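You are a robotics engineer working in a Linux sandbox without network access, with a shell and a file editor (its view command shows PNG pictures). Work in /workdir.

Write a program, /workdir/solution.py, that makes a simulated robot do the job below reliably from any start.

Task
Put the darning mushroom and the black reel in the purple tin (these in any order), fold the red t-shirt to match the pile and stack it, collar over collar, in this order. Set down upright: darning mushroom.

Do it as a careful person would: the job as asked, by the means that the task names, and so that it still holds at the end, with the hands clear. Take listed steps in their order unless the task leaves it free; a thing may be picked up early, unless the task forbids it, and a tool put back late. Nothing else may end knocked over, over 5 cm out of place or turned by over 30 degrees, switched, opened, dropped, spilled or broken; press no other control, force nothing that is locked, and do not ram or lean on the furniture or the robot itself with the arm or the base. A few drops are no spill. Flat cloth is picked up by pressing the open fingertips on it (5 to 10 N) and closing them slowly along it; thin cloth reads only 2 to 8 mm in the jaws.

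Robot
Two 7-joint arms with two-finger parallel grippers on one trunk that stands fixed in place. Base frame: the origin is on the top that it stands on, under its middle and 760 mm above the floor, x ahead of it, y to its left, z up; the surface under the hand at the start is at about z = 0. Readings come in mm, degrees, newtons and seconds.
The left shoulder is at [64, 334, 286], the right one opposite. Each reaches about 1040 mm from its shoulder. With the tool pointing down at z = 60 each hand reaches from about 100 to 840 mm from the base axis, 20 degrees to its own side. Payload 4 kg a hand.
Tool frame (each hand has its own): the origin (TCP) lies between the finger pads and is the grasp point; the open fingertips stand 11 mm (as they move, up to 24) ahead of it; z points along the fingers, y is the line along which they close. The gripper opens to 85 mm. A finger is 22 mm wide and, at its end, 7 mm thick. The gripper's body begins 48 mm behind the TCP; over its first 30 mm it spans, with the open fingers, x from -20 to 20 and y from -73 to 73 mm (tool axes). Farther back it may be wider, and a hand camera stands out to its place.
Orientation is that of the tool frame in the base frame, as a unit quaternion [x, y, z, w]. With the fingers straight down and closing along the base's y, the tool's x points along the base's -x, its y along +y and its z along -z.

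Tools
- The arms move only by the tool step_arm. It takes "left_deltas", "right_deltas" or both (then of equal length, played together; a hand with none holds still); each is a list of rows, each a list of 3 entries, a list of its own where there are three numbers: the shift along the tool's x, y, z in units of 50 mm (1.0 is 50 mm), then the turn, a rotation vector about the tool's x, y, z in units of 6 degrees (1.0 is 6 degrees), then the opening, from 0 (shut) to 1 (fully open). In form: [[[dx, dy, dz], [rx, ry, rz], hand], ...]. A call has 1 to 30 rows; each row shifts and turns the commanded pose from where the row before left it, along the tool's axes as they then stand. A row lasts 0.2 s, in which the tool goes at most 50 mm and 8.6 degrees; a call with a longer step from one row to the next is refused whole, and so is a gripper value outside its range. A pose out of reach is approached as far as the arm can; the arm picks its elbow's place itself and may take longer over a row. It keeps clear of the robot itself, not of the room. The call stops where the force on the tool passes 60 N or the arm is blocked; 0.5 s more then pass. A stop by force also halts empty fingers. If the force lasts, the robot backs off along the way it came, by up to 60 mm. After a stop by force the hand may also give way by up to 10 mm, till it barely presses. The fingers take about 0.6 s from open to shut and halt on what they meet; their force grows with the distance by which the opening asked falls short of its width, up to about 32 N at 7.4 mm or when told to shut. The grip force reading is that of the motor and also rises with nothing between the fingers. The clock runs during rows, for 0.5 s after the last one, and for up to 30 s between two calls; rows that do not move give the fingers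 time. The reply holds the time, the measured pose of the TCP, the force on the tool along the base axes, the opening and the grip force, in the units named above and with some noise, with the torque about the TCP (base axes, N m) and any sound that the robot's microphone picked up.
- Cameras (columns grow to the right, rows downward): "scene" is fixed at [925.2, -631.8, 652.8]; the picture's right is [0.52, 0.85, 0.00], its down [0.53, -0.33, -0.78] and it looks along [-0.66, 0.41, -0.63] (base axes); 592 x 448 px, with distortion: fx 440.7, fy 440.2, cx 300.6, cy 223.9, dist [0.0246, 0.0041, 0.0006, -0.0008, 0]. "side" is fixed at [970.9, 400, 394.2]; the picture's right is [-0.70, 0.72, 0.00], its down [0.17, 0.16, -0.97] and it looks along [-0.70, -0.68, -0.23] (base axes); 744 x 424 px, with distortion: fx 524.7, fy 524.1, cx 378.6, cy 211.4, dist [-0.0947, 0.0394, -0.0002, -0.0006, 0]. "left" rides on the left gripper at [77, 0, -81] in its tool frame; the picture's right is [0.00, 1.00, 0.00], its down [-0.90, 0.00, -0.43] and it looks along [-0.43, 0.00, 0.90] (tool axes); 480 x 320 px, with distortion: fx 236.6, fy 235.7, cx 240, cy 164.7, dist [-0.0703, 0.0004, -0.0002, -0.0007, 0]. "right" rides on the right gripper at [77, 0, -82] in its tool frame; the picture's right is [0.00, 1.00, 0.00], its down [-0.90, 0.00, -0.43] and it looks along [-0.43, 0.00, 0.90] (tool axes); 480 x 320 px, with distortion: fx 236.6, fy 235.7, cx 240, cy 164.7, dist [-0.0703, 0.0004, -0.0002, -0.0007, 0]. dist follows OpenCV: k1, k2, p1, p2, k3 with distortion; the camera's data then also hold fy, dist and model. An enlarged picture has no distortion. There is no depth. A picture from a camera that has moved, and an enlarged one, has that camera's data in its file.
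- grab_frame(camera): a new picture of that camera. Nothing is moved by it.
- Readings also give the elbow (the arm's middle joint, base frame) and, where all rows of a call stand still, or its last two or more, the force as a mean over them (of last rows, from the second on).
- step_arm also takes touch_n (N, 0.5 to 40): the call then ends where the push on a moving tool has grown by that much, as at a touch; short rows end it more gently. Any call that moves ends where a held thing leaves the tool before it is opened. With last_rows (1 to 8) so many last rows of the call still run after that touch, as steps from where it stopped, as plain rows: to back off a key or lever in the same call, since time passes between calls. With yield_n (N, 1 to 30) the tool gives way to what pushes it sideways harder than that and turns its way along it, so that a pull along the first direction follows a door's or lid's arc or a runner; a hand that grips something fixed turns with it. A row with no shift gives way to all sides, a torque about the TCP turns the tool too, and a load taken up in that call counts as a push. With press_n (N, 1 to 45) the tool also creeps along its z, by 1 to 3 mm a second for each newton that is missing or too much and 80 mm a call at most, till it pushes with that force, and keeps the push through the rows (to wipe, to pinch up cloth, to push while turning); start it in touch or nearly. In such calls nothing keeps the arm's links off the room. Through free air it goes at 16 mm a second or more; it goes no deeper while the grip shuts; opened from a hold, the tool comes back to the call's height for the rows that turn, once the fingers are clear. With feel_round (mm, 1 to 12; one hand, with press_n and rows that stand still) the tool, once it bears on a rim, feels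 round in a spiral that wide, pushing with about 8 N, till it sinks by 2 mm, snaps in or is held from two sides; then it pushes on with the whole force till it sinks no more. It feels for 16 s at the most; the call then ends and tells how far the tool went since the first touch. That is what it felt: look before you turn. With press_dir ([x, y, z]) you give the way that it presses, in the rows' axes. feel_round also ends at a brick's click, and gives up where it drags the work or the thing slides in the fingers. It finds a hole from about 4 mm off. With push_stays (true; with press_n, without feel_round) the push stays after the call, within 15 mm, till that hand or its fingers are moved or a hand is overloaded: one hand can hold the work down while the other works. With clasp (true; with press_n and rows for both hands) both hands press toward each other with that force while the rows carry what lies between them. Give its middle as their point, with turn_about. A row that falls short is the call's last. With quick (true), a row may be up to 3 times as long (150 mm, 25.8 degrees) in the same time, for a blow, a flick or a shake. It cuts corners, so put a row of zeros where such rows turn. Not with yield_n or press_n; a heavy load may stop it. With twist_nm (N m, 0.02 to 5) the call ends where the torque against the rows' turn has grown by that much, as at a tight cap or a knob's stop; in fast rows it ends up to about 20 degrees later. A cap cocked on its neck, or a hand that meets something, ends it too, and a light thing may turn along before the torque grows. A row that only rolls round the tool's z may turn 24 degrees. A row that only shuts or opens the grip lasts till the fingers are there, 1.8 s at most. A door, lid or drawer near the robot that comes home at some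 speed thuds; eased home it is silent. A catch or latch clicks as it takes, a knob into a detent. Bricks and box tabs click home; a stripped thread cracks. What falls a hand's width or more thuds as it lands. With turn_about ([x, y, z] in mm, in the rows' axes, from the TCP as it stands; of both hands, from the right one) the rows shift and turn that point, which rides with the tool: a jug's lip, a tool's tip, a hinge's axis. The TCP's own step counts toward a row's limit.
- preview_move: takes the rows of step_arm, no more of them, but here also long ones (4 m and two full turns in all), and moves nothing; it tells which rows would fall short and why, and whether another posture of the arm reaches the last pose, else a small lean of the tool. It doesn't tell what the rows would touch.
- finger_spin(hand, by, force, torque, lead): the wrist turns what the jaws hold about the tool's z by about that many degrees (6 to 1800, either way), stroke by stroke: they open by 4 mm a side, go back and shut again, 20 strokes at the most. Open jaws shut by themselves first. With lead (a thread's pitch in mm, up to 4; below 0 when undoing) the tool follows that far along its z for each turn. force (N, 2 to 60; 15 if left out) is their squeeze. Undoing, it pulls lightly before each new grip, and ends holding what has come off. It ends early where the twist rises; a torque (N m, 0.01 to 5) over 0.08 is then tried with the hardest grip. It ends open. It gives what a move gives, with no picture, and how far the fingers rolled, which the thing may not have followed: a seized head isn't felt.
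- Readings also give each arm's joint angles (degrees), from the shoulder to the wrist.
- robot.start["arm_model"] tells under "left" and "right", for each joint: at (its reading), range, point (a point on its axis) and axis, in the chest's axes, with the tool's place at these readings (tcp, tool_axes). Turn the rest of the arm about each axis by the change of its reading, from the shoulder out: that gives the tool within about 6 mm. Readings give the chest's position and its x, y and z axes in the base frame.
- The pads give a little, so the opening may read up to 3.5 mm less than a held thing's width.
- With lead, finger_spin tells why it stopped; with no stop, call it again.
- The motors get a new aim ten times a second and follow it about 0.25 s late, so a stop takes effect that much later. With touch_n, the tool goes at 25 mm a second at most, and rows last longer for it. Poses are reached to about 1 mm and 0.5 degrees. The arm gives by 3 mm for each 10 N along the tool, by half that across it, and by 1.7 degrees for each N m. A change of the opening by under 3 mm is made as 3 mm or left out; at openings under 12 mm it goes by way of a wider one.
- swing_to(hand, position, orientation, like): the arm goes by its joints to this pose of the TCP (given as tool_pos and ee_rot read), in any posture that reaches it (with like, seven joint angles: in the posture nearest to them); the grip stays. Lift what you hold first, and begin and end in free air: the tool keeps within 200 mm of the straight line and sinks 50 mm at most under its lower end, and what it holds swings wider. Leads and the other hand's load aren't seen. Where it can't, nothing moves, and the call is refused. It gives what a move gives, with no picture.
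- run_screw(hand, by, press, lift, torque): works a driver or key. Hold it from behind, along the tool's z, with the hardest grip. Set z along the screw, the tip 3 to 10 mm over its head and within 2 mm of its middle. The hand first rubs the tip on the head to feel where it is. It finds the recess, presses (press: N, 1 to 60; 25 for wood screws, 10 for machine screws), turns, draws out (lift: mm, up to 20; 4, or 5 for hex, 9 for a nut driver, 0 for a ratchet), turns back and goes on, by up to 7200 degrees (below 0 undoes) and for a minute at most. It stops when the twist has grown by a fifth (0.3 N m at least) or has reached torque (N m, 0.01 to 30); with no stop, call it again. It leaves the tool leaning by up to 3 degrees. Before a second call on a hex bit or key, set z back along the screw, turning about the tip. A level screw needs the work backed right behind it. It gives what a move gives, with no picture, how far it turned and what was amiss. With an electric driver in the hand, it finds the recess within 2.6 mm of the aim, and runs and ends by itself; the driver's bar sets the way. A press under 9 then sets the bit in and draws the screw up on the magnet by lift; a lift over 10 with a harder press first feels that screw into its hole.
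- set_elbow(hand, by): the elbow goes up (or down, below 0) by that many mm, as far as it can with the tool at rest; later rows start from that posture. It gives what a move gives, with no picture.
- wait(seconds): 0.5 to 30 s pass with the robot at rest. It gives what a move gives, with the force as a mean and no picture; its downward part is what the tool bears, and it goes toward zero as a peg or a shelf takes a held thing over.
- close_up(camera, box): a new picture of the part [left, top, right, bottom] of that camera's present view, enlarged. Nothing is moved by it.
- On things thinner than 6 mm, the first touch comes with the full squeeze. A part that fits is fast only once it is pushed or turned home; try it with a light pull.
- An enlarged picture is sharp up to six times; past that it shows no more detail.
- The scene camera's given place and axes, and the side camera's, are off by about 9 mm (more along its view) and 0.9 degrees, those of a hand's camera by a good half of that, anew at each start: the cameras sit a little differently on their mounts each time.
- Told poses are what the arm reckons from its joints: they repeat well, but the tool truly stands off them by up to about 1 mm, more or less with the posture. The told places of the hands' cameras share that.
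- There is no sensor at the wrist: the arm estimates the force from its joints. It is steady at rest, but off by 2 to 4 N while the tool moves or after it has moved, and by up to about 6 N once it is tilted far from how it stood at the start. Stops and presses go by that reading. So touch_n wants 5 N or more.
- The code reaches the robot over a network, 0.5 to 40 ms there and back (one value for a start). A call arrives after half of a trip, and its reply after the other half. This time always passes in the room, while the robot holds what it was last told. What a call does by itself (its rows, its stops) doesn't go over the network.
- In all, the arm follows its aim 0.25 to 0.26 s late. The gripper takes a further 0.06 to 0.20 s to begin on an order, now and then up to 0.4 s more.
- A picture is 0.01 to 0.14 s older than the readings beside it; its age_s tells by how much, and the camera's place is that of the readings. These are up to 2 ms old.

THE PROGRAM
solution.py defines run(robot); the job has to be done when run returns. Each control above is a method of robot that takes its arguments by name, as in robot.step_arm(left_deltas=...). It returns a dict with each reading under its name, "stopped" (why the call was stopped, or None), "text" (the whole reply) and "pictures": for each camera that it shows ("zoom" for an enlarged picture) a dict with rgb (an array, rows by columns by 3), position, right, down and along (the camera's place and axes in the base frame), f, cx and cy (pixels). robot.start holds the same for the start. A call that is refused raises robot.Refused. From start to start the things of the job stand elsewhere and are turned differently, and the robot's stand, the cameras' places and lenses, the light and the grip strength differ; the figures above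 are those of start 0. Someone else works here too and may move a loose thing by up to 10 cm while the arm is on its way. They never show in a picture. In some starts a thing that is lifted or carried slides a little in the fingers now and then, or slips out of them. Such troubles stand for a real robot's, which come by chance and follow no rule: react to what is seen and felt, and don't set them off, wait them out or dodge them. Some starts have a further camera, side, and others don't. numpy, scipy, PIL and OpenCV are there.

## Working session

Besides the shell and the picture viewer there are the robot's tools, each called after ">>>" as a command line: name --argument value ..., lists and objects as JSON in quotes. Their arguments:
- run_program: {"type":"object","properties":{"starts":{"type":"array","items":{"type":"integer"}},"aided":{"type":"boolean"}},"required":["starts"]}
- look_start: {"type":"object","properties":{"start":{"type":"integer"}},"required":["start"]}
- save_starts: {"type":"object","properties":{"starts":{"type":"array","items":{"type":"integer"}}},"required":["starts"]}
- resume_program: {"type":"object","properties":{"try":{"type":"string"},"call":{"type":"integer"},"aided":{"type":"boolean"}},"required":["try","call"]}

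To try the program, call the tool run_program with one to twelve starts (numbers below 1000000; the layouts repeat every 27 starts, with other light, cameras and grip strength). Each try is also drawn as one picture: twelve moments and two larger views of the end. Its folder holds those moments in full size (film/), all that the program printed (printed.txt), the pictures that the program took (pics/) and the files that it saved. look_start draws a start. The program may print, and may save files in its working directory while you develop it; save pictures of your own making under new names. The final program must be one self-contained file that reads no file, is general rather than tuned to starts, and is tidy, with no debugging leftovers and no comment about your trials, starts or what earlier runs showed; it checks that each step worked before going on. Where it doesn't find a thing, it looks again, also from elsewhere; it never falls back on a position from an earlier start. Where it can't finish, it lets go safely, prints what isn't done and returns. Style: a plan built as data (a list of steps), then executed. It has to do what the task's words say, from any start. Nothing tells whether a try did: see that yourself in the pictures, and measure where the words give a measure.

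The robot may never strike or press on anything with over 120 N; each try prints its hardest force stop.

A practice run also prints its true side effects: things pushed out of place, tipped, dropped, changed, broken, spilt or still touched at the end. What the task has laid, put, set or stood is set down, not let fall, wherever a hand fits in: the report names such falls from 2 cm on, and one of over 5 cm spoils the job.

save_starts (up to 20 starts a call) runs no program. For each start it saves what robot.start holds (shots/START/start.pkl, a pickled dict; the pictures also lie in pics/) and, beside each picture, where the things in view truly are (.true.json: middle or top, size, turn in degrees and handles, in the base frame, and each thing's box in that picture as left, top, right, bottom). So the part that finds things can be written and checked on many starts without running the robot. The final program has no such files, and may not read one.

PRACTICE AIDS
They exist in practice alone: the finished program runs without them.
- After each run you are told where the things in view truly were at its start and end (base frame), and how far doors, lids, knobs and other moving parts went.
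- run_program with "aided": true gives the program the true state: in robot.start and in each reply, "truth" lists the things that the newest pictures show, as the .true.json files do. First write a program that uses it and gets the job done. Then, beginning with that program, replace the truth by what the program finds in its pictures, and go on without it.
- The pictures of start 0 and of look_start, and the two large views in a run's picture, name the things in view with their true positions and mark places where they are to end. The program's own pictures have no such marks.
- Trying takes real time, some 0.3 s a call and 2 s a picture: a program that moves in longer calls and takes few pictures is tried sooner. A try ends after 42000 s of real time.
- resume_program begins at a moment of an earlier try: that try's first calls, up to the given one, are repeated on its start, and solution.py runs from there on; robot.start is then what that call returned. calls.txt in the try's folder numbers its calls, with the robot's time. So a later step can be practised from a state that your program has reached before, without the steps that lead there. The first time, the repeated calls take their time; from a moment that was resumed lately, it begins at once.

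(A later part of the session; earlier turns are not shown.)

```bash
cd /workdir; ls; wc -l src/*; cat build.sh; cat dev/hooks.py; cat dev/x1.py
```

```text
__pycache__
build.sh
dev
mock
pics
runs
shots
solution.py
src
start0
view
  109 src/a_base.py
  320 src/b_arms.py
  236 src/c_sight.py
  102 src/d_shirt.py
   64 src/e_desk.py
  218 src/f_tin.py
  246 src/g_cloth.py
  213 src/h_spread.py
  167 src/i_fold.py
 1675 total
#!/bin/sh
# usage: build.sh [extra dev files]; with no argument builds the plain program
cd /workdir; cat src/*.py "$@" > solution.py


# ================================================================ development hooks
import builtins, pickle, time, traceback
MOCK = globals().get("MOCK", False)
DEV = dict(n=0, tag="start", job=None, truth=None, t0=time.time(), time=0)
np.set_printoptions(precision=0, suppress=True, linewidth=250)
def log(*a):
    with open("log.txt", "a") as f: builtins.print(*a, file=f)
def ints(v): return np.rint(np.asarray(v, float)).astype(int).tolist()
def print(*a): log("##", *a); builtins.print(*a)
class Spy:
    def __init__(s, robot): s.r = robot; s.start = robot.start; s.Refused = robot.Refused
    def step_arm(s, **kw):
        t = time.time(); r = s.r.step_arm(**kw); arms = DEV["job"].arms; DEV["time"] = r["time"]
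        n = len(kw.get("left_deltas") or kw.get("right_deltas")); parts = []
        for h in HANDS:
            if h + "_deltas" in kw:
                parts.append(f"{h[0]} {ints(arms.pose[h][:6])} e{norm(tcp_of(arms.pose[h]) - r[h + '_tool_pos']):.0f} F{ints(r[h + '_ft_force'])} g{r[h + '_finger_gap']} j{ints(r[h + '_joint angles'])}".replace(", ", " "))
        log(f"  . {DEV['tag']} t={r['time']} n{n} [{time.time() - t:.0f}s]", " | ".join(parts))
        for l in r["text"].split("\n"):
            if l and not l.startswith(("left_", "right_", "time", "chest")) and "joints allow" not in l: log("  !", l[:260])
        return r
    def keep(s, r, key, name):
        p = dict(r["pictures"][key]); p["truth"] = r.get("truth"); p["time"] = DEV["time"]
        if DEV["job"]: p["pose"] = {h: moved(DEV["job"].arms.now(h), gap=DEV["job"].arms.gap(h)) for h in HANDS}
        DEV["file"] = f"p{DEV['n']:03d}_{DEV['tag']}_{name}.pkl"
        pickle.dump(p, open(DEV["file"], "wb")); DEV["n"] += 1
        for t in r.get("truth") or []:
            if "centre" in t or "own_corners" in t: DEV.setdefault("things", {})[t["name"]] = t
        return r
    def grab_frame(s, camera): return s.keep(s.r.grab_frame(camera=camera), camera, camera)
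    def close_up(s, camera, box): return s.keep(s.r.close_up(camera=camera, box=box), "zoom", "z" + camera)
def snap(*cams):
    for c in cams:
        if c in DEV["spy"].start["pictures"] and not MOCK: DEV["spy"].grab_frame(c)
def hook(cls, name, tag=None, before=None, after=None):
    f = getattr(cls, name)
    def g(*a, **k):
        old = DEV["tag"]; DEV["tag"] = tag or old; t = time.process_time()
        try:
            if before: before(*a, **k)
            r = f(*a, **k); DEV["cpu"] = time.process_time() - t
            if after: after(r, *a, **k)
            return r
        except Trouble as e:
            if tag: log("  trouble in", name, e)
            raise
        finally: DEV["tag"] = old
    setattr(cls, name, g)
def true(name): return DEV.get("things", {}).get(name, {})
def shirt_truth():
    t = true("red t-shirt")
    return np.array(t["own_corners"] + [t["neck"]], float) if t else None
def true_face():
    C = shirt_truth()
    if C is None: return 0
    cross = lambda a, b, c: (b[0] - a[0]) * (c[1] - a[1]) - (b[1] - a[1]) * (c[0] - a[0])
    return int(np.sign(sum(cross(C[0], C[i], C[i + 1]) for i in (1, 2)) + cross(C[2], C[4], C[3]))) * (1 if MOCK else FACE_SIGN)
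FACE_SIGN = -1
def note(**kw): pickle.dump(kw, open(DEV["file"][:-4] + ".note", "wb"))
def after_look(c, shirt, *a):
    C = shirt_truth(); note(outline=c.outline)
    log(f"LOOK {DEV['file']} t={DEV['time']} wall={time.time() - DEV['t0']:.0f} spread {c.spread:.2f} truth", None if C is None else ints(C), true("red t-shirt").get("lies_open"), true("red t-shirt").get("top_z"))
hook(Job, "__init__", after=lambda r, job, robot: DEV.update(job=job))
def after_desk(r, d, eyes):
    log("DESK", ints(d.pile.origin), ints(heading(d.pile.axis)), ints(d.pile_size), "true", true("folded yellow t-shirt").get("centre"), true("folded yellow t-shirt").get("yaw"), "places", len(d.places))
    pickle.dump(dict(corner=d.sheet.corner, clear=d.clearances.astype("f2"), pile=(d.pile.origin, d.pile.axis), size=d.pile_size, places=d.places), open("desk.note", "wb"))
hook(Desk, "__init__", "desk", after=after_desk)
hook(Desk, "find_pile", "pile")
hook(Tin, "look_for", "things")
hook(Tin, "approach", "approach")
hook(Tin, "stow", "stow")
hook(Tin, "track", after=lambda r, tin, v: log("TIN", DEV["file"], ints(tin.frame.origin), ints(heading(tin.frame.axis)), "true", true("purple tin").get("centre"), true("purple tin").get("yaw")))
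hook(Tin, "locate", after=lambda r, tin, t, v, near, radius: log("FIND", DEV["file"], t.name, r, ints(tin.places.get(t, [0, 0])), round(float(t.find(v, tin.places[t], 15, tin.level(tin.places[t]))[1]), 2) if r else "", "true", true(t.name).get("centre"), true(t.name).get("tilt")))
hook(Shirt, "look", "look", after=after_look)
hook(Cloth, "fit_pattern", after=lambda r, c: log("FIT", ints(r[0].origin), ints(heading(r[0].axis)), round(r[1], 2), list(c.corners(r[0])), "flat", c.lies_flat(r[0]), "foldcost", [round(float(f(r[0])), 1) for f in (DEV["job"].shirt.spreader.placer.side_cost, DEV["job"].shirt.spreader.placer.end_cost)]))
def after_face(r, shirt, frame):
    note(frame=(frame.origin, frame.axis), face=true_face()); log("FACE", DEV["file"], r, "true", true_face())
hook(Shirt, "face", "face", after=after_face)
hook(Placer, "end_cost", "rate")
hook(ClothHands, "choose", after=lambda m, *a: DEV["tag"] != "rate" and log("CHOSE", m and f"cost {m.cost:.1f} span {m.span:.0f} " + " ".join(f"{h} {ints(o.spot)} in {ints(heading(o.inward))} -> {ints(m.path[-1][h][:3])}" for h, o in m.holds.items()) + f" stroke {ints(heading(m.stroke))}", f"cpu {DEV['cpu']:.1f}"))
hook(ClothHands, "correction", after=lambda r, s, hand, hold, cloth: (note(spot=hold.spot + r, inward=hold.inward, outline=cloth.outline + r), log("CORR", DEV["file"], ints(r))))
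hook(ClothHands, "pinch", "pinch", after=lambda r, s, move, c: snap(*move.holds))
hook(ClothHands, "stretch", "stretch", after=lambda r, s, span: log("STRETCH", ints(span), "->", ints(r)))
hook(ClothHands, "perform", "carry")
hook(ClothHands, "let_go", "letgo", before=lambda s, hands, stroke: snap("scene", *hands), after=lambda r, s, hands, stroke: snap(*hands))
hook(Job, "let_go", "recover", before=lambda job: snap("scene", "side"))
for _n in ("drags", "untanglings", "relayings"): hook(Spreader, _n, before=lambda *a, _n=_n: log("TRY", _n))
for _n in ("fold_side", "fold_hem", "stack"): hook(Shirt, _n, before=lambda s, *a, _n=_n: log("STEP", _n, *a))
_run = run
def run(robot):
    DEV["spy"] = Spy(robot)
    if "setup" in globals(): setup(robot)
    try: _run(DEV["spy"])
    except Exception: log(traceback.format_exc()); builtins.print(traceback.format_exc()[-600:])
    DEV["tag"] = "end"; snap("scene", "side"); log("END t", DEV["time"], "wall", round(time.time() - DEV["t0"]))
def shows_front(view, frame): return true_face() == -1
```

```bash
cd /workdir; cat src/a_base.py src/b_arms.py
```

```text
"""Put the darning mushroom and the black reel in the purple tin, then fold the red t-shirt onto the pile.

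Lengths are in mm and angles in degrees, in the robot's base frame. A hand's pose is the vector
(x, y, z, yaw, tilt_x, tilt_y, opening): the place of its shut fingertips, the heading of its camera
side, and the lean of its fingers from straight down.
"""
import itertools
from contextlib import suppress
from dataclasses import dataclass, replace

import cv2
import numpy as np
from scipy import ndimage, optimize
from scipy.spatial.transform import Rotation

HANDS = ("left", "right")
YAW, TILT, GAP = 3, slice(4, 6), 6
OPEN = 85.0


class Trouble(Exception):
    """A step did not go as planned."""


class Shortfall(Trouble):
    """An arm did not get to where it was sent."""


# ---------------------------------------------------------------- geometry

def wrap(angle, period=360):
    return (angle + period / 2) % period - period / 2


def norm(v):
    return np.linalg.norm(v, axis=-1)


def unit(v):
    v = np.asarray(v, float)
    return v / np.maximum(norm(v), 1e-9)[..., None]


def dot(a, b):
    return np.sum(a * b, axis=-1)


def heading(v):
    return np.degrees(np.arctan2(v[..., 1], v[..., 0]))


def toward(angle):
    return np.stack([np.cos(np.radians(angle)), np.sin(np.radians(angle))], -1)


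def left_of(v):
    return np.stack([-v[..., 1], v[..., 0]], -1)


def over(value, scale):
    """A penalty that is zero up to 0 and reaches one at the scale."""
    return (np.maximum(value, 0) / scale) ** 2


@dataclass
class Frame:
    """A place and a direction on the table; origin and axis may also be arrays of many."""
    origin: np.ndarray
    axis: np.ndarray

    def at(self, along, across=0.0):
        return self.origin + along * self.axis + across * left_of(self.axis)

    def local(self, points):
        offset = points - self.origin
        return np.stack([dot(offset, self.axis), dot(offset, left_of(self.axis))], -1)


class Sheet:
    """A square raster on a level plane, with rows along x and columns along y."""

    def __init__(self, centre, half, step):
        self.corner, self.step = np.asarray(centre[:2], float) - half, step
        ticks = np.arange(0, 2 * half + step, step)
        self.points = self.corner + np.stack(np.meshgrid(ticks, ticks, indexing="ij"), -1)

    def read(self, image, points):
        index = np.rint((points - self.corner) / self.step).astype(int).clip(0, len(image) - 1)
        return image[index[..., 0], index[..., 1]]

    def fill(self, polygon):
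        image = np.zeros(self.points.shape[:2], np.uint8)
        corners = (np.asarray(polygon) - self.corner)[:, ::-1] / self.step
        return cv2.fillPoly(image, [np.rint(corners * 16).astype(np.int32)], 1, shift=4) > 0

    def distance(self, mask):
        """Distance from the mask, negative inside it."""
        def depth(m):
            return cv2.distanceTransform(m.astype(np.uint8), cv2.DIST_L2, 5).clip(0, 1e4)
        return (depth(~mask) - depth(mask) + np.where(mask, 0.5, -0.5)) * self.step

    def outline(self, mask):
        contours = cv2.findContours(mask.astype(np.uint8), cv2.RETR_EXTERNAL, cv2.CHAIN_APPROX_NONE)[0]
        return self.corner + self.step * max(contours, key=len)[:, 0, ::-1]

    def area(self, mask):
        return mask.sum() * self.step ** 2


# ---------------------------------------------------------------- the arms

UPPER_ARM, FOREARM, WRIST_TO_TCP, FINGERTIP = 421.0, 314.0, 310.0, 24.0
HAND_BALLS = np.array([
    (0, 0, 5, 16), (0, 0, -28, 26), (0, 42, -60, 28), (0, -42, -60, 28), (0, 0, -100, 42), (80, 0, -92, 25),
    (-50, 0, -112, 20), (56, 26, -152, 26), (56, -26, -152, 26), (0, 0, -155, 46), (0, 0, -210, 46),
    (0, 0, -260, 50), (0, 0, -310, 58)], float)
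FOREARM_BALLS = np.array([(0.22, 52), (0.48, 58), (0.74, 68), (1.0, 80)])
UPPER_BALLS = np.array([(0.0, 60), (0.27, 60), (0.52, 66), (0.76, 72)])
RADII = np.r_[HAND_BALLS[:, 3], FOREARM_BALLS[:, 1], UPPER_BALLS[:, 1]]
TILT_CHANGES = np.array([t for t in itertools.product(np.arange(-77.0, 78, 7), repeat=2) if np.hypot(*t) < 80])
FEASIBLE, TRANSIT_HEIGHT = 6.0, 150.0


def other_hand(hand):
    return HANDS[hand == "left"]


def tool_axes(yaw, tilts):
    tilts = np.atleast_2d(tilts)
    lean = Rotation.from_rotvec(np.c_[tilts[:, 1], -tilts[:, 0], np.zeros(len(tilts))], degrees=True)
    c, s = toward(yaw)
    return lean.as_matrix() @ np.array([[c, s, 0], [s, -c, 0], [0, 0, -1]])


def axes_of(pose):
    return tool_axes(pose[YAW], pose[TILT])[0]


def tcp_of(pose):
    return pose[:3] - FINGERTIP * axes_of(pose)[:, 2]


def finger_length(gap):
    """How far the fingertips stand ahead of the TCP at this opening."""
    return FINGERTIP - 57 * (1 - np.sqrt(1 - ((gap / 2 - 5) / 57) ** 2))


def moved(pose, by=(0.0, 0.0), up=0.0, gap=None):
    return np.r_[pose[:2] + by, pose[2] + up, pose[3:6], pose[GAP] if gap is None else gap]


@dataclass
class Aim:
    """Where a hand has to be; the planner picks a tilt near the liked one, out of `tilts` if these are given."""
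    point: np.ndarray
    yaw: float
    gap: float = 0.0
    liked: tuple = (0.0, 0.0)
    tilts: np.ndarray = None
    extra: np.ndarray = 0.0

    def pose(self, tilts, index):
        return np.r_[self.point if self.point.ndim == 1 else self.point[index], self.yaw, tilts[index], self.gap]


class Planner:
    """Rates and chooses hand poses by the reach of the arms and by the room around them."""

    def __init__(self, start):
        self.shoulder = {}
        for hand in HANDS:
            joints = np.array(start["arm_model"][hand]["point"]) + start["chest position"]
            self.shoulder[hand] = np.r_[joints[0, :2], joints[1, 2]]
        self.columns = [(s[:2], 50.0, s[2] + 50) for s in self.shoulder.values()]
        self.columns += [(np.zeros(2), 60.0, 135.0), (np.zeros(2), 25.0, 1500.0)]
        self.heights = None
        self.radii, self.levels = np.arange(10.0, 1300, 10), np.arange(0.0, 601, 50)
        radial = np.c_[np.arange(-45.0, 71, 5), np.zeros(24)]
        spots = np.stack(np.meshgrid(self.radii, [0.0], self.levels, indexing="ij"), -1)[:, 0, :, None]
        strain = self.posture(np.r_[0, 0, self.shoulder["left"][2]], spots, tool_axes(0, radial), 0)[0]
        self.reach_table = (strain + (radial[:, 0] / 50) ** 2).min(-1)

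    @staticmethod
    def posture(shoulder, point, axes, yaw):
        """Strain, elbow and wrist of an arm that holds its elbow up."""
        fingers = axes[..., 2]
        wrist = point - (FINGERTIP + WRIST_TO_TCP) * fingers
        span = wrist - shoulder
        length, radius = norm(span), norm(span[..., :2])
        out = unit(span * [1, 1, 0])
        reach = length.clip(120, UPPER_ARM + FOREARM - 1)
        rise = np.arctan2(span[..., 2], radius) + np.arccos(
            (UPPER_ARM ** 2 + reach ** 2 - FOREARM ** 2) / (2 * UPPER_ARM * reach))
        elbow = shoulder + UPPER_ARM * (np.cos(rise)[..., None] * out + np.sin(rise)[..., None] * [0, 0, 1])
        forearm = unit(wrist - elbow)
        hinge = unit(np.cross(forearm, fingers))
        bend = np.degrees(np.arccos(dot(forearm, fingers).clip(-1, 1)))
        swing = np.degrees(np.arccos(dot(hinge, np.cross([0, 0, 1], out)).clip(-1, 1)))
        roll = np.degrees(np.arctan2(dot(axes[..., 0], hinge), dot(axes[..., 0], np.cross(fingers, hinge))))
        turn = yaw - heading(span)
        roll = np.abs(turn + wrap(roll - turn))
        strain = (over(length - 680, 22) + over(305 - length, 25) + over(200 - radius, 80) + over(bend - 100, 8)
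                  + over(30 - bend, 12) + over(swing - 50, 25) + over(roll - 140, 13))
        return strain, elbow, wrist

    def reach(self, hand, points, z):
        """A quick rating of many places for one hand."""
        column = self.reach_table[:, np.abs(self.levels - z).argmin()]
        cost = np.interp(norm(points - self.shoulder[hand][:2]), self.radii, column)
        return cost + over(125 - norm(points), 25)

    def reach_of_either(self, points):
        return np.minimum(*(self.reach(hand, points, 0) for hand in HANDS))

    def reach_of_both(self, left, right, z=0):
        """A quick rating of many pairs of places, which also keeps the arms from crossing."""
        from_left, from_right = (unit((left + right) / 2 - self.shoulder[hand][:2]) for hand in HANDS)
        crossing = np.abs(wrap(heading(left - right) - heading(from_right - from_left)))
        return self.reach("left", left, z) + self.reach("right", right, z) + over(crossing - 35, 28)

    def bearing(self, hand, point):
        return heading(np.asarray(point)[:2] - self.shoulder[hand][:2])

    def options(self, hand, aim):
        """Tilts for an aim, with the balls that make up the arm and the cost of each."""
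        tilts = aim.liked + TILT_CHANGES if aim.tilts is None else np.atleast_2d(aim.tilts)
        axes, shoulder = tool_axes(aim.yaw, tilts), self.shoulder[hand]
        cost, elbow, wrist = self.posture(shoulder, aim.point, axes, aim.yaw)
        balls = np.concatenate([
            aim.point[..., None, :] + (HAND_BALLS[:, :3] - [0, 0, FINGERTIP]) @ axes.transpose(0, 2, 1),
            wrist[:, None] + FOREARM_BALLS[:, :1] * (elbow - wrist)[:, None],
            shoulder + UPPER_BALLS[:, :1] * (elbow - shoulder)[:, None]], 1)
        outer, radii = balls[:, :len(HAND_BALLS) + 2], RADII[:len(HAND_BALLS) + 2]
        for centre, radius, top in self.columns:
            room = np.hypot((norm(outer[..., :2] - centre) - radius).clip(0), (outer[..., 2] - top).clip(0))
            cost = cost + over(30 - (room - radii).min(1), 10)
        floor = self.heights(outer[:, 2:, :2]) if self.heights else 0
        cost = cost + over(10 - (outer[:, 2:, 2] - radii[2:] - floor).min(1), 6)
        return tilts, balls, cost + aim.extra + (norm(tilts - aim.liked) / 50) ** 2 + over(norm(tilts) - 78, 3)

    @staticmethod
    def clash(balls, others, margin=42):
        squares = dot(balls, balls)[..., None] + dot(others, others) - 2 * balls @ others.T
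        room = np.sqrt(squares.clip(0)) - RADII[:, None] - RADII
        return over(margin - room.min((1, 2)), margin / 3.2)

    def balls(self, hand, pose):
        return self.options(hand, Aim(pose[:3], pose[YAW], tilts=pose[TILT]))[1][0]

    def fit(self, aims, standing=None):
        """Poses for the aimed hands and their cost, with any other hand standing where it is."""
        options = {hand: self.options(hand, aim) for hand, aim in aims.items()}
        pick = {hand: option[2].argmin() for hand, option in options.items()}
        balls = {hand: self.balls(hand, pose) for hand, pose in (standing or {}).items() if hand not in aims}
        balls.update({hand: options[hand][1][pick[hand]] for hand in aims})
        clash = self.clash(balls["left"][None], balls["right"])[0] if len(balls) == 2 else 0.0
        for weight in (0.03, 0.2, 1.0) if clash > 0.05 else ():
            for hand, (_, shapes, cost) in options.items():
                clashes = self.clash(shapes, balls[other_hand(hand)])
                pick[hand] = (cost + weight * clashes).argmin()
                balls[hand], clash = shapes[pick[hand]], clashes[pick[hand]]
        poses = {hand: aim.pose(options[hand][0], pick[hand]) for hand, aim in aims.items()}
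        return poses, clash + sum(options[hand][2][pick[hand]] for hand in aims)

    def fit_path(self, path, standing=None):
        fits = [self.fit(aims, standing) for aims in path]
        return [poses for poses, _ in fits], max(cost for _, cost in fits)

    def ease(self, start, waypoints):
        """The way with poses put in whose tilts keep the arms in reach and apart, and its worst cost."""
        way, worst = [], 0.0
        for end in waypoints:
            change = {hand: pose - start[hand] for hand, pose in end.items()}
            count = 2 + int(max(max(norm(d[:3]) / 110, abs(d[YAW]) / 45) for d in change.values()))
            for share in np.arange(1, count) / count:
                between = {hand: start[hand] + share * d for hand, d in change.items()}
                poses, cost = self.fit({h: Aim(p[:3], p[YAW], p[GAP], p[TILT]) for h, p in between.items()}, start)
                way.append(poses)
                worst = max(worst, cost)
            way.append(end)
            start = {**start, **end}
        return way, worst

    def rests(self, hand, gap):
        """Raised poses ahead of a hand's own shoulder."""
        return [self.fit({hand: Aim(np.r_[self.shoulder[hand][:2] + radius * toward(angle), 420], angle, gap)})[0][hand]
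                for angle in np.arange(-45.0, 46, 15) for radius in (380, 500)]

    def aside(self, hand, pose, others, sight=None):
        """The nearest pose that keeps a hand from the other arm's poses and from a camera's lines of sight."""
        poses = [moved(pose, up=max(0, TRANSIT_HEIGHT - pose[2]))] + self.rests(hand, pose[GAP])
        balls = np.array([self.balls(hand, rest) for rest in poses])
        cost = norm(np.array(poses)[:, :3] - pose[:3]) / 500
        cost += 4 * np.max([self.clash(balls, self.balls(other_hand(hand), other), 80) for other in others], 0)
        if sight is not None:
            room = norm(balls[:, :, None] - sight) - RADII[:, None]
            cost += over(35 - room.min((1, 2)), 20)
        return poses[cost.argmin()]

    def route(self, start, goal):
        """The best way through free air to the goal poses."""
        def lifted(poses):
            return {hand: moved(pose, up=TRANSIT_HEIGHT - pose[2]) for hand, pose in poses.items()
                    if pose[2] < TRANSIT_HEIGHT - 1}

        def detour(hand, rise):
            ends = np.array([begin[hand], end[hand]])
            offsets = ends[:, :2] - self.shoulder[hand][:2]
            middle = ends.mean(0)
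            point = self.shoulder[hand][:2] + unit(unit(offsets).sum(0)) * norm(offsets).mean().clip(330, 520)
            return self.fit({hand: Aim(np.r_[point, middle[2] + rise], middle[YAW], middle[GAP])})[0]

        begin, end = {**start, **lifted({h: start[h] for h in goal})}, {**goal, **lifted(goal)}
        orders = [[[hand] for hand in order] for order in itertools.permutations(goal)]
        best = None
        for rise, order in itertools.product((None, 0, 170), [[list(goal)]] * (len(goal) - 1) + orders):
            waypoints = []
            for hands in order:
                if rise is not None:
                    waypoints.append({hand: detour(hand, rise)[hand] for hand in hands})
                waypoints.append({hand: end[hand] for hand in hands})
            way = self.ease(begin, waypoints)
            best = way if best is None or way[1] < best[1] - 0.3 else best
            if best[1] < 1.5:
                break
        if best[1] > 5 * FEASIBLE:
            raise Trouble("no free way for the arms")
        return [poses for poses in [lifted({h: start[h] for h in goal})] + best[0] + [goal] if poses]


class Arms:
    """Moves the hands through poses and tells when they do not get there."""

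    def __init__(self, robot, planner):
        self.robot, self.planner, self.reply = robot, planner, robot.start
        self.pose = {}
        self.accept_measured()

    def measured(self, hand, near_yaw=None):
        axes = Rotation.from_quat(self.reply[hand + "_ee_rot"]).as_matrix()
        point = self.reply[hand + "_tool_pos"] + FINGERTIP * axes[:, 2]
        tilt = unit(axes[:2, 2]) * np.degrees(np.arccos(np.clip(-axes[2, 2], -1, 1)))
        yaw = -heading(axes[:, 0] @ tool_axes(0, tilt)[0])
        near_yaw = self.planner.bearing(hand, point) if near_yaw is None else near_yaw
        return np.r_[point, near_yaw + wrap(yaw - near_yaw), tilt, self.gap(hand)]

    def accept_measured(self):
        for hand in HANDS:
            old = self.pose.get(hand)
            pose = self.measured(hand, None if old is None else old[YAW])
            self.pose[hand] = pose if old is None else moved(pose, gap=old[GAP])

    def gap(self, hand):
        return float(self.reply[hand + "_finger_gap"])

    def force(self, hand):
        return np.array(self.reply[hand + "_ft_force"], float)

    def now(self, hand):
        return moved(self.measured(hand, self.pose[hand][YAW]), gap=self.pose[hand][GAP])

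    def commanded(self, hand):
        """The pose last sent, or the measured one if the hand is farther off than its load explains."""
        shift, turn = self.row(self.pose[hand], self.now(hand))
        astray = max(norm(shift), 1.5 * norm(turn)) > 2.5 + 0.4 * norm(self.force(hand))
        return self.now(hand) if astray else self.pose[hand]

    @staticmethod
    def row(before, after):
        axes = axes_of(before)
        return ((tcp_of(after) - tcp_of(before)) @ axes,
                Rotation.from_matrix(axes.T @ axes_of(after)).as_rotvec(degrees=True))

    def travel(self, goal, later=(), sight=None):
        """Goes through free air; a hand with no goal makes room for this and the later poses of the other."""
        if len(goal) == 1:
            (hand, pose), = goal.items()
            idle = other_hand(hand)
            rest = self.planner.aside(idle, self.pose[idle], [pose] + [poses[hand] for poses in later], sight)
            goal = goal if np.allclose(rest, self.pose[idle]) else {**goal, idle: rest}
        self.move(*self.planner.route(self.pose, goal))

    def carry(self, waypoints, step=40.0):
        self.move(*self.planner.ease(self.pose, waypoints)[0], step=step)

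    def shift(self, hands, by=(0.0, 0.0), up=0.0, gap=None, **options):
        return self.move({hand: moved(self.pose[hand], by, up, gap) for hand in hands}, **options)

    def rows(self, start, end, step, least):
        """Poses from start to end, so close together that each is one row."""
        count = least
        while True:
            leg = [{h: start[h] + (end[h] - start[h]) * k / count for h in start} for k in range(count + 1)]
            steps = [self.row(a[h], b[h]) for a, b in zip(leg, leg[1:]) for h in start]
            excess = max(max(norm(shift) / step, norm(turn) / 8.2) for shift, turn in steps)
            if excess <= 1:
                return leg[1:]
            count = max(count + 1, int(count * excess))

    def move(self, *waypoints, step=46.0, rows=1, **options):
        """Runs through waypoints ({hand: pose}); returns False if a touch that was asked for ended it."""
        hands = [hand for hand in HANDS if any(hand in waypoint for waypoint in waypoints)]
        track = [{hand: self.pose[hand] for hand in hands}]
        for waypoint in waypoints:
            track += self.rows(track[-1], {**track[-1], **waypoint}, step, rows)
        for part in np.array_split(np.array(track[1:]), -(-(len(track) - 1) // 30)):
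            self.send(list(part), options)
            if self.reply["stopped"]:
                self.accept_measured()
                if "touch_n" in options:
                    return False
                raise Trouble(self.reply["stopped"])
            if max(norm(self.now(hand)[:3] - self.pose[hand][:3]) for hand in hands) > 25:
                self.accept_measured()
                raise Shortfall("a hand did not reach its pose")
        return True

    def send(self, track, options):
        deltas = {}
        for hand in track[0]:
            poses = [self.commanded(hand)] + [poses[hand] for poses in track]
            deltas[hand + "_deltas"] = [
                [list(shift / max(50.0, norm(shift) * 1.004)), list(turn / max(6.0, norm(turn) / 1.425)),
                 float(np.clip(after[GAP] / OPEN, 0, 1))]
                for (shift, turn), after in zip(map(self.row, poses, poses[1:]), poses[1:])]
            self.pose[hand] = poses[-1]
        self.reply = self.robot.step_arm(**deltas, **options)
```

```bash
cd /workdir; cat src/c_sight.py src/d_shirt.py src/e_desk.py
```

```text
# ---------------------------------------------------------------- sight

class View:
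    """A picture with its camera; `hidden` marks the pixels that the robot itself covers."""

    def __init__(self, picture, gains=1.0):
        self.rgb = (picture["rgb"] * gains).astype(np.float32)
        self.position = np.array(picture["position"], float)
        self.axes = np.array([picture[name] for name in ("right", "down", "along")], float)
        self.focal = np.array([picture["f"], picture.get("fy", picture["f"])], float)
        self.centre = np.array([picture["cx"], picture["cy"]], float)
        self.lens = np.array(picture.get("dist") if picture.get("dist") is not None else np.zeros(5), float)
        self.hidden = np.zeros(self.rgb.shape[:2], np.uint8)

    def project(self, points):
        """Pixels of points, far outside the picture for those that the lens does not see."""
        local = (points - self.position) @ self.axes.T
        depth = np.maximum(local[..., 2], 1.0)
        x, y = local[..., 0] / depth, local[..., 1] / depth
        square = np.minimum(x * x + y * y, 2.5)
        k1, k2, p1, p2, k3 = self.lens
        scale = 1 + square * (k1 + square * (k2 + square * k3))
        bent = np.stack([x * scale + 2 * p1 * x * y + p2 * (square + 2 * x * x),
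                         y * scale + p1 * (square + 2 * y * y) + 2 * p2 * x * y], -1)
        return (bent * self.focal + self.centre).clip(-4000, 4000)

    def hide_balls(self, balls, radii):
        height, width = self.hidden.shape
        pixels = np.stack(np.meshgrid(np.arange(1.5, width, 4), np.arange(1.5, height, 4)), -1)
        matrix = np.array([[self.focal[0], 0, self.centre[0]], [0, self.focal[1], self.centre[1]], [0, 0, 1]])
        flat = cv2.undistortPoints(pixels.reshape(-1, 1, 2), matrix, self.lens)[:, 0]
        offsets = balls - self.position
        along = (unit(np.c_[flat, np.ones(len(flat))] @ self.axes) @ offsets.T).clip(0)
        covered = (dot(offsets, offsets) - along ** 2 < radii ** 2).any(1).reshape(pixels.shape[:2])
        self.hidden |= cv2.resize(covered.astype(np.uint8), (width, height), interpolation=cv2.INTER_NEAREST)

    def hide_fingers(self, pose):
        half, tip = pose[GAP] / 2, finger_length(pose[GAP])
        for side in (1, -1):
            corners = np.array([(x * width, side * y, z) for x in (1, -1) for width, y, z in (
                (14, half - 3, tip + 4), (14, half + 12, tip + 4), (15, half - 3, tip - 42),
                (17, half + 24, tip - 36), (22, 0, -52), (22, 76, -45), (22, 76, -75), (22, 0, -75))])
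            pixels = self.project(tcp_of(pose) + corners @ axes_of(pose).T)
            cv2.fillConvexPoly(self.hidden, cv2.convexHull(pixels.astype(np.int32)), 1)

    def from_above(self, sheet, z):
        """The picture laid on the level z, and where that level is in sight."""
        pixels = self.project(np.dstack([sheet.points, np.full(sheet.points.shape[:2], z)])).astype(np.float32)
        seen = cv2.remap(1 - self.hidden, pixels, None, cv2.INTER_NEAREST, borderValue=0) > 0
        return cv2.remap(self.rgb, pixels, None, cv2.INTER_LINEAR, borderMode=cv2.BORDER_REPLICATE), seen


def tints(rgb):
    """Log ratios red to green and green to blue, and the brightness."""
    smooth = cv2.GaussianBlur(rgb.astype(np.float32), (0, 0), 0.8) + 3
    log = np.log(smooth)
    return log[..., 0] - log[..., 1], log[..., 1] - log[..., 2], smooth.max(-1)


def between(value, low, high):
    return (value > low) & (value < high)


def white_gains(rgb):
    """Gains for red, green and blue that make the greyish parts of a picture grey."""
    warm, yellow, bright = tints(rgb)
    greyish = between(warm, -0.16, 0.2) & between(yellow, -0.16, 0.24) & (bright > 45)
    return np.exp([-np.median(warm[greyish]), 0, np.median(yellow[greyish])]) if greyish.any() else 1.0


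def is_red(rgb):
    warm, yellow, bright = tints(rgb)
    return (warm > 0.48) & between(yellow, -0.2, 0.46) & (bright > 24)


def is_purple(rgb):
    warm, yellow, _ = tints(rgb)
    return (warm > 0.15) & (yellow < -0.45)


def is_yellow(rgb):
    warm, yellow, bright = tints(rgb)
    return between(warm, -0.02, 0.25) & between(yellow, 0.5, 1.15) & (bright > 0.55 * np.median(bright))


def is_pale_wood(rgb):
    warm, yellow, bright = tints(rgb)
    return between(warm, 0.12, 0.42) & between(yellow, 0.1, 0.46) & (bright > 25)


def table_tops(rgb):
    """Masks of the two kinds of table top: brown wood and plain grey."""
    warm, yellow, bright = tints(rgb)
    wood = between(warm, 0.26, 0.8) & (yellow > 0.62)
    return wood, between(warm, -0.1, 0.22) & between(yellow, -0.12, 0.36) & (bright > 0.45 * np.median(bright))


def largest(mask):
    labels, count = ndimage.label(mask)
    return labels == 1 + np.bincount(labels.ravel())[1:].argmax() if count else mask


def disc(radius):
    return cv2.getStructuringElement(cv2.MORPH_ELLIPSE, (2 * int(radius) + 1,) * 2)


def opened(mask, radius):
    return cv2.morphologyEx(mask.astype(np.uint8), cv2.MORPH_OPEN, disc(radius)) > 0


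def closed(mask, radius):
    return cv2.morphologyEx(mask.astype(np.uint8), cv2.MORPH_CLOSE, disc(radius)) > 0


def silhouette(views, sheet, z, colour):
    """The largest shape of that colour on the level z; each view fills in what those before it do not see."""
    mask = np.zeros(sheet.points.shape[:2], bool)
    known = mask.copy()
    for view in views:
        rgb, seen = view.from_above(sheet, z)
        mask |= colour(rgb) & seen & ~known
        known |= seen
    return ndimage.binary_fill_holes(largest(opened(mask, 1))), known


def rectangle(sheet, mask):
    """The frame of the smallest rectangle round a mask, with its axis along the longer side, and its size."""
    centre, size, angle = cv2.minAreaRect(sheet.points[mask].astype(np.float32))
    return Frame(np.array(centre), toward(angle + 90 * (size[1] > size[0]))), np.array([max(size), min(size)])


def convex_hull(points):
    return cv2.convexHull(points.astype(np.float32))[:, 0]


def corners_of(frame, length, width):
    return np.array([frame.at(u * length / 2, v * width / 2) for u, v in ((1, 1), (-1, 1), (-1, -1), (1, -1))])


class Eyes:
    """Takes pictures, and brings a hand's camera to where it sees well."""

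    def __init__(self, robot, arms):
        self.robot, self.arms, self.planner = robot, arms, arms.planner
        self.fixed = [camera for camera in robot.start["pictures"] if camera not in HANDS]
        self.gains = {camera: white_gains(picture["rgb"]) for camera, picture in robot.start["pictures"].items()}
        self.mounts = {}
        for hand in HANDS:
            view, pose = View(robot.start["pictures"][hand]), arms.now(hand)
            self.mounts[hand] = (view.position - pose[:3]) @ axes_of(pose), view.axes @ axes_of(pose)

    def view(self, camera):
        return self.prepared(camera, self.robot.grab_frame(camera=camera)["pictures"][camera])

    def close_up(self, camera, view, points):
        """An enlarged picture of the part of a view that holds these points."""
        pixels, size = view.project(points), np.array(view.rgb.shape[1::-1])
        half = np.clip((np.ptp(pixels, axis=0) / size).max(), 1 / 6, 0.98) * size / 2
        middle = np.clip((pixels.min(0) + pixels.max(0)) / 2, half, size - half)
        box = [int(value) for value in np.r_[middle - half, middle + half]]
        return self.prepared(camera, self.robot.close_up(camera=camera, box=box)["pictures"]["zoom"])

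    def prepared(self, camera, picture):
        view = View(picture, self.gains[camera])
        for hand in HANDS:
            pose, first = self.arms.now(hand), len(HAND_BALLS) * (hand == camera)
            view.hide_balls(self.planner.balls(hand, pose)[first:], RADII[first:])
            if hand == camera:
                view.hide_fingers(moved(pose, gap=self.arms.gap(hand)))
        return view

    def vantages(self, hand, points, heights):
        """For each yaw, the cost and the pose that sees these points best."""
        (mount, lens), centre, now = self.mounts[hand], points.mean(0), self.arms.pose[hand]
        rays = np.array([np.r_[radius * toward(angle), -height] for height in heights
                         for radius in (0, 60, 130, 210, 300) for angle in np.arange(0, 360, 30 if radius else 360)])
        leans = unit(rays[:, :2]) * np.degrees(np.arctan2(norm(rays[:, :2]), -rays[:, 2]))[:, None]
        for yaw in self.planner.bearing(hand, centre) + np.arange(-105, 106, 15):
            tilts = leans + 13 * toward(yaw)
            axes = tool_axes(yaw, tilts)
            aim = Aim(centre - rays - axes @ mount, yaw, max(now[GAP], 40), tilts, tilts)
            local = (points - centre + rays[:, None]) @ axes @ lens.T
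            column, row = local[..., 0] / local[..., 2], local[..., 1] / local[..., 2]
            unseen = (np.abs(column) - 0.9).clip(0) + (-row - 0.62).clip(0) + (row - 0.14).clip(0)
            _, balls, cost = self.planner.options(hand, aim)
            cost += over(200 - norm(balls[..., :2] - self.planner.shoulder[other_hand(hand)][:2]).min(1), 50)
            cost = (cost + 80 * unseen.mean(1) + (norm(leans) / 22) ** 2
                    - rays[:, 2] / 150 + norm(aim.point - now[:3]) / 900 + abs(yaw - now[YAW]) / 200)
            yield cost.min(), hand, aim.pose(tilts, cost.argmin())

    def overlook(self, points, heights):
        """Moves the better hand over these points; gives the hand and its view."""
        _, hand, pose = min((option for hand in HANDS for option in self.vantages(hand, points, heights)),
                            key=lambda option: option[0])
        camera = pose[:3] + axes_of(pose) @ self.mounts[hand][0]
        sight = np.concatenate([points + share * (camera - points) for share in np.arange(0.2, 1, 0.1)])
        with suppress(Shortfall):
            self.arms.travel({hand: pose}, sight=sight)
        return hand, self.view(hand)

    def search(self, colour, z, area):
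        """The rough place of a coloured thing of about that area, from where the cameras are or from elsewhere."""
        sheet = Sheet((400, 0), 700, 5.0)
        places = itertools.product((350, 620), (0, -330, 330))
        for view in itertools.chain(map(self.view, self.fixed[:1] + list(HANDS)), (
                self.overlook(at_level(ring(np.array(place), 200), 0), (560,))[1] for place in places)):
            mask = silhouette([view], sheet, z, colour)[0]
            if sheet.area(mask) > 0.35 * area:
                return sheet.points[mask].mean(0)
        raise Trouble("a thing of the job is nowhere to be seen")

    def inspect(self, colour, z, area, expected, heights=(360, 440, 520, 600)):
        """The whole shape of a coloured thing from above: the hand that saw it, its view, the raster and the mask."""
        for attempt in range(4):
            centre = (expected.min(0) + expected.max(0)) / 2
            hand, view = self.overlook(at_level(expected + (30 + 15 * attempt) * unit(expected - centre), z), heights)
            sheet = Sheet(centre, 440, 2.0)
            mask, known = silhouette([view], sheet, z, colour)
            if sheet.area(mask) < 0.3 * area:
                expected = ring(self.search(colour, z, area), 150)
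            elif attempt == 3 or known[ndimage.binary_dilation(mask, iterations=4)].all():
                return hand, view, sheet, mask
            else:
                outline = sheet.outline(mask)
                expected = outline[::len(outline) // 14]
        raise Trouble("a thing of the job is nowhere to be seen")


def at_level(points, z):
    return np.c_[points, np.full(len(points), z)]


def ring(centre, radius, count=10):
    return centre + radius * toward(np.arange(count) * 360 / count)


# ---------------------------------------------------------------- the shirt

# Landmarks of one half of the flat shirt: along it from the hem, and across from its middle.
HEM, ARMPIT, CUFF_FOOT, CUFF_TOP, SHOULDER, NECK = (0, 155), (260, 155), (243, 191), (305, 245), (365, 162), (408, 57)
HALF_PATTERN = np.array([HEM, ARMPIT, CUFF_FOOT, CUFF_TOP, SHOULDER, NECK, (394, 28)], float)
PATTERN = np.r_[HALF_PATTERN, HALF_PATTERN[::-1] * [1, -1]]
PATTERN_SHEET = Sheet((200, 0), 520, 2.0)
PATTERN_MASK = PATTERN_SHEET.fill(PATTERN)
PATTERN_DISTANCE = PATTERN_SHEET.distance(PATTERN_MASK)
SHIRT_AREA = PATTERN_SHEET.area(PATTERN_MASK)
PATTERN_MIDDLE = PATTERN_SHEET.points[PATTERN_MASK].mean(0)[0]
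CORNERS = {(name, side): np.array(place, float) * [1, side]
           for name, place in (("hem", HEM), ("cuff", CUFF_TOP)) for side in (1, -1)}
CORNER_INWARD = {(name, side): unit(way) * [1, side]
                 for name, way in (("hem", (1, -1)), ("cuff", (-0.1, -1))) for side in (1, -1)}


@dataclass
class Tip:
    """A place on the cloth's outline; `share` is how much of the ground around it is cloth."""
    point: np.ndarray
    inward: np.ndarray
    share: float = 0.25


class Cloth:
    """The shirt as seen from above."""

    def __init__(self, sheet, mask):
        self.sheet, self.mask = sheet, mask
        self.points = sheet.points[mask]
        self.centre = self.points.mean(0)
        self.outline = sheet.outline(mask)
        self.spread = sheet.area(mask) / SHIRT_AREA
        self.distances = sheet.distance(mask)

    def distance(self, points):
        return self.sheet.read(self.distances, points)

    def ends(self):
        """The two points of the outline that lie farthest apart."""
        points = self.outline[::3]
        apart = norm(points[:, None] - points)
        return points[list(np.unravel_index(apart.argmax(), apart.shape))]

    def tip_at(self, point, radius=35.0):
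        around = self.points[norm(self.points - point) < radius]
        return Tip(point, unit(around.mean(0) - point), len(around) * self.sheet.step ** 2 / (np.pi * radius ** 2))

    def tips(self):
        """The corners of the outline, the sharpest first."""
        around = disc(35 / self.sheet.step).astype(np.float32)
        share = self.sheet.read(cv2.filter2D(self.mask.astype(np.float32), -1, around / around.sum()), self.outline)
        tips = []
        for index in np.argsort(share):
            if share[index] < 0.45 and all(norm(self.outline[index] - tip.point) > 45 for tip in tips):
                tips.append(self.tip_at(self.outline[index]))
        return tips

    def fit_pattern(self):
        """The frame in which the flat shirt explains the outline best, and the misfit."""
        points = self.outline[::max(1, len(self.outline) // 140)]

        def misfit(origin, angle):
            frame = Frame(origin[..., None, :], toward(angle))
            distance = PATTERN_SHEET.read(PATTERN_DISTANCE, frame.local(points))
            return np.where(distance > 0, np.minimum(distance, 45) / 12, np.minimum(-distance, 18) / 18).mean(-1)

        shifts = np.array(list(itertools.product(np.arange(-72.0, 73, 9), repeat=2)))
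        found = []
        for angle in np.arange(0.0, 360, 5):
            origins = self.centre + shifts - PATTERN_MIDDLE * toward(angle)
            costs = misfit(origins, angle)
            found.append((costs.min(), np.r_[origins[costs.argmin()], angle]))
        fits = [optimize.minimize(lambda p: misfit(p[:2], p[2]), guess, method="Nelder-Mead", options={
            "initial_simplex": guess + np.r_[np.zeros((1, 3)), np.diag([6.0, 6.0, 2.0])], "xatol": 0.3, "fatol": 1e-3})
            for _, guess in sorted(found, key=lambda item: item[0])[:4]]
        best = min(fits, key=lambda fit: fit.fun)
        return Frame(best.x[:2], toward(best.x[2])), best.fun

    def corners(self, frame):
        """The tips that lie where the flat shirt has its corners."""
        found, tips = {}, self.tips()
        for corner, place in CORNERS.items():
            inward = frame.at(*CORNER_INWARD[corner]) - frame.origin
            near = [tip for tip in tips if norm(tip.point - frame.at(*place)) < 48 and tip.inward @ inward > 0.5]
            if near:
                found[corner] = min(near, key=lambda tip: norm(tip.point - frame.at(*place)) + 200 * tip.share)
        return found

    def lies_flat(self, frame):
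        """Whether the neck, the hem and the sides are where the flat shirt has them."""
        marks = [(388, 0, 14), (0, 0, 20)] + [(u, side * v, slack) for side in (1, -1) for u, v, slack in (
            (404, 60, 14), (394, 92, 14), (0, 75, 22), (70, 155, 28), (140, 155, 28), (210, 155, 28))]
        return self.spread > 0.86 and all(abs(self.distance(frame.at(u, v))) < slack for u, v, slack in marks)


def shows_front(view, frame):
    """Whether the deep front neckline is to be seen in a close view of the collar."""
    return False


# ---------------------------------------------------------------- the desk

PILE_TOP, PILE_EDGE, PILE_AREA, CLUTTER_HEIGHT = 51.0, 42.0, 40000.0, 70.0


class Desk:
    """The pile, with its axis from collar to bottom edge, and the free part of the table beside it."""

    def __init__(self, eyes):
        self.eyes = eyes
        self.pile = self.pile_size = None
        self.shirt_place = eyes.search(is_red, 20, 0.2 * SHIRT_AREA)
        views = [self.find_pile(ring(eyes.search(is_yellow, PILE_TOP, PILE_AREA), 160))]
        across = self.pile.local(self.shirt_place)[1]
        for along in (-40, -290):
            strip = corners_of(Frame(self.pile.at(along, across), self.pile.axis), 330, 660)
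            views.append(eyes.overlook(at_level(strip, 0), (520, 600))[1])
        self.sheet = Sheet(self.pile.at(-150, across), 800, 4.0)
        free = self.free_ground(views)
        self.clearances = self.sheet.distance(~free & (self.overhang(self.sheet.points) < -10))
        self.places = self.sheet.points[::6, ::6][free[::6, ::6]]

    def find_pile(self, expected):
        hand, view, sheet, mask = self.eyes.inspect(is_yellow, PILE_EDGE, PILE_AREA, expected)
        frame, size = rectangle(sheet, opened(mask, 3))
        if not 0.75 < size.prod() / PILE_AREA < 1.3:
            raise Trouble("the pile is not seen clearly")
        close = self.eyes.close_up(hand, view, at_level(corners_of(frame, *size + 30), PILE_TOP))
        light = np.log(close.from_above(sheet, PILE_TOP)[0].sum(-1) + 9.0)
        creases = np.abs(cv2.GaussianBlur(light, (0, 0), 1) - cv2.GaussianBlur(light, (0, 0), 5))
        along, across = np.moveaxis(frame.local(sheet.points), -1, 0)
        ends = [creases[between(size[0] / 2 - way * along, 18, 75) & (np.abs(across) < 60)].mean() for way in (1, -1)]
        self.pile, self.pile_size = Frame(frame.origin, frame.axis * np.sign(ends[1] - ends[0])), size
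        return view

    def overhang(self, points):
        """How far points lie beyond the table, which is trusted only as far out as the pile's board reaches."""
        return dot(points - self.pile.origin, self.pile.axis) - (self.pile_size[0] / 2 + 20)

    def free_ground(self, views):
        sheet = self.sheet
        wood, plain, shirt = (np.zeros(sheet.points.shape[:2], bool) for _ in range(3))
        for view in views:
            rgb, seen = view.from_above(sheet, 0)
            for mask, match in zip((wood, plain, shirt), (*table_tops(rgb), is_red(rgb))):
                mask |= match & seen
        shirt = sheet.distance(largest(opened(shirt, 2))) < 25
        blocked = sheet.fill(corners_of(self.pile, *self.pile_size + 44)) | (self.overhang(sheet.points) > 0)
        for centre, radius, _ in self.eyes.planner.columns:
            blocked |= norm(sheet.points - centre) < radius + 5
        plain = largest(opened(closed(plain, 1) & ~blocked, 3) | shirt)
        free = closed(opened(wood, 1) | plain, 3) & ~blocked
        labels = ndimage.label(~free)[0]
        specks = (np.bincount(labels.ravel()) * sheet.step ** 2 < 700)[labels]
        return largest(opened(free | specks, 12))

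    def heights(self, points):
        return CLUTTER_HEIGHT * (self.sheet.read(self.clearances, points) < 25)

    def crowding(self, points, overhang=0.0):
        """A cost for cloth at these places."""
        return over(18 - self.sheet.read(self.clearances, points), 12) + over(self.overhang(points) - overhang, 12)
```

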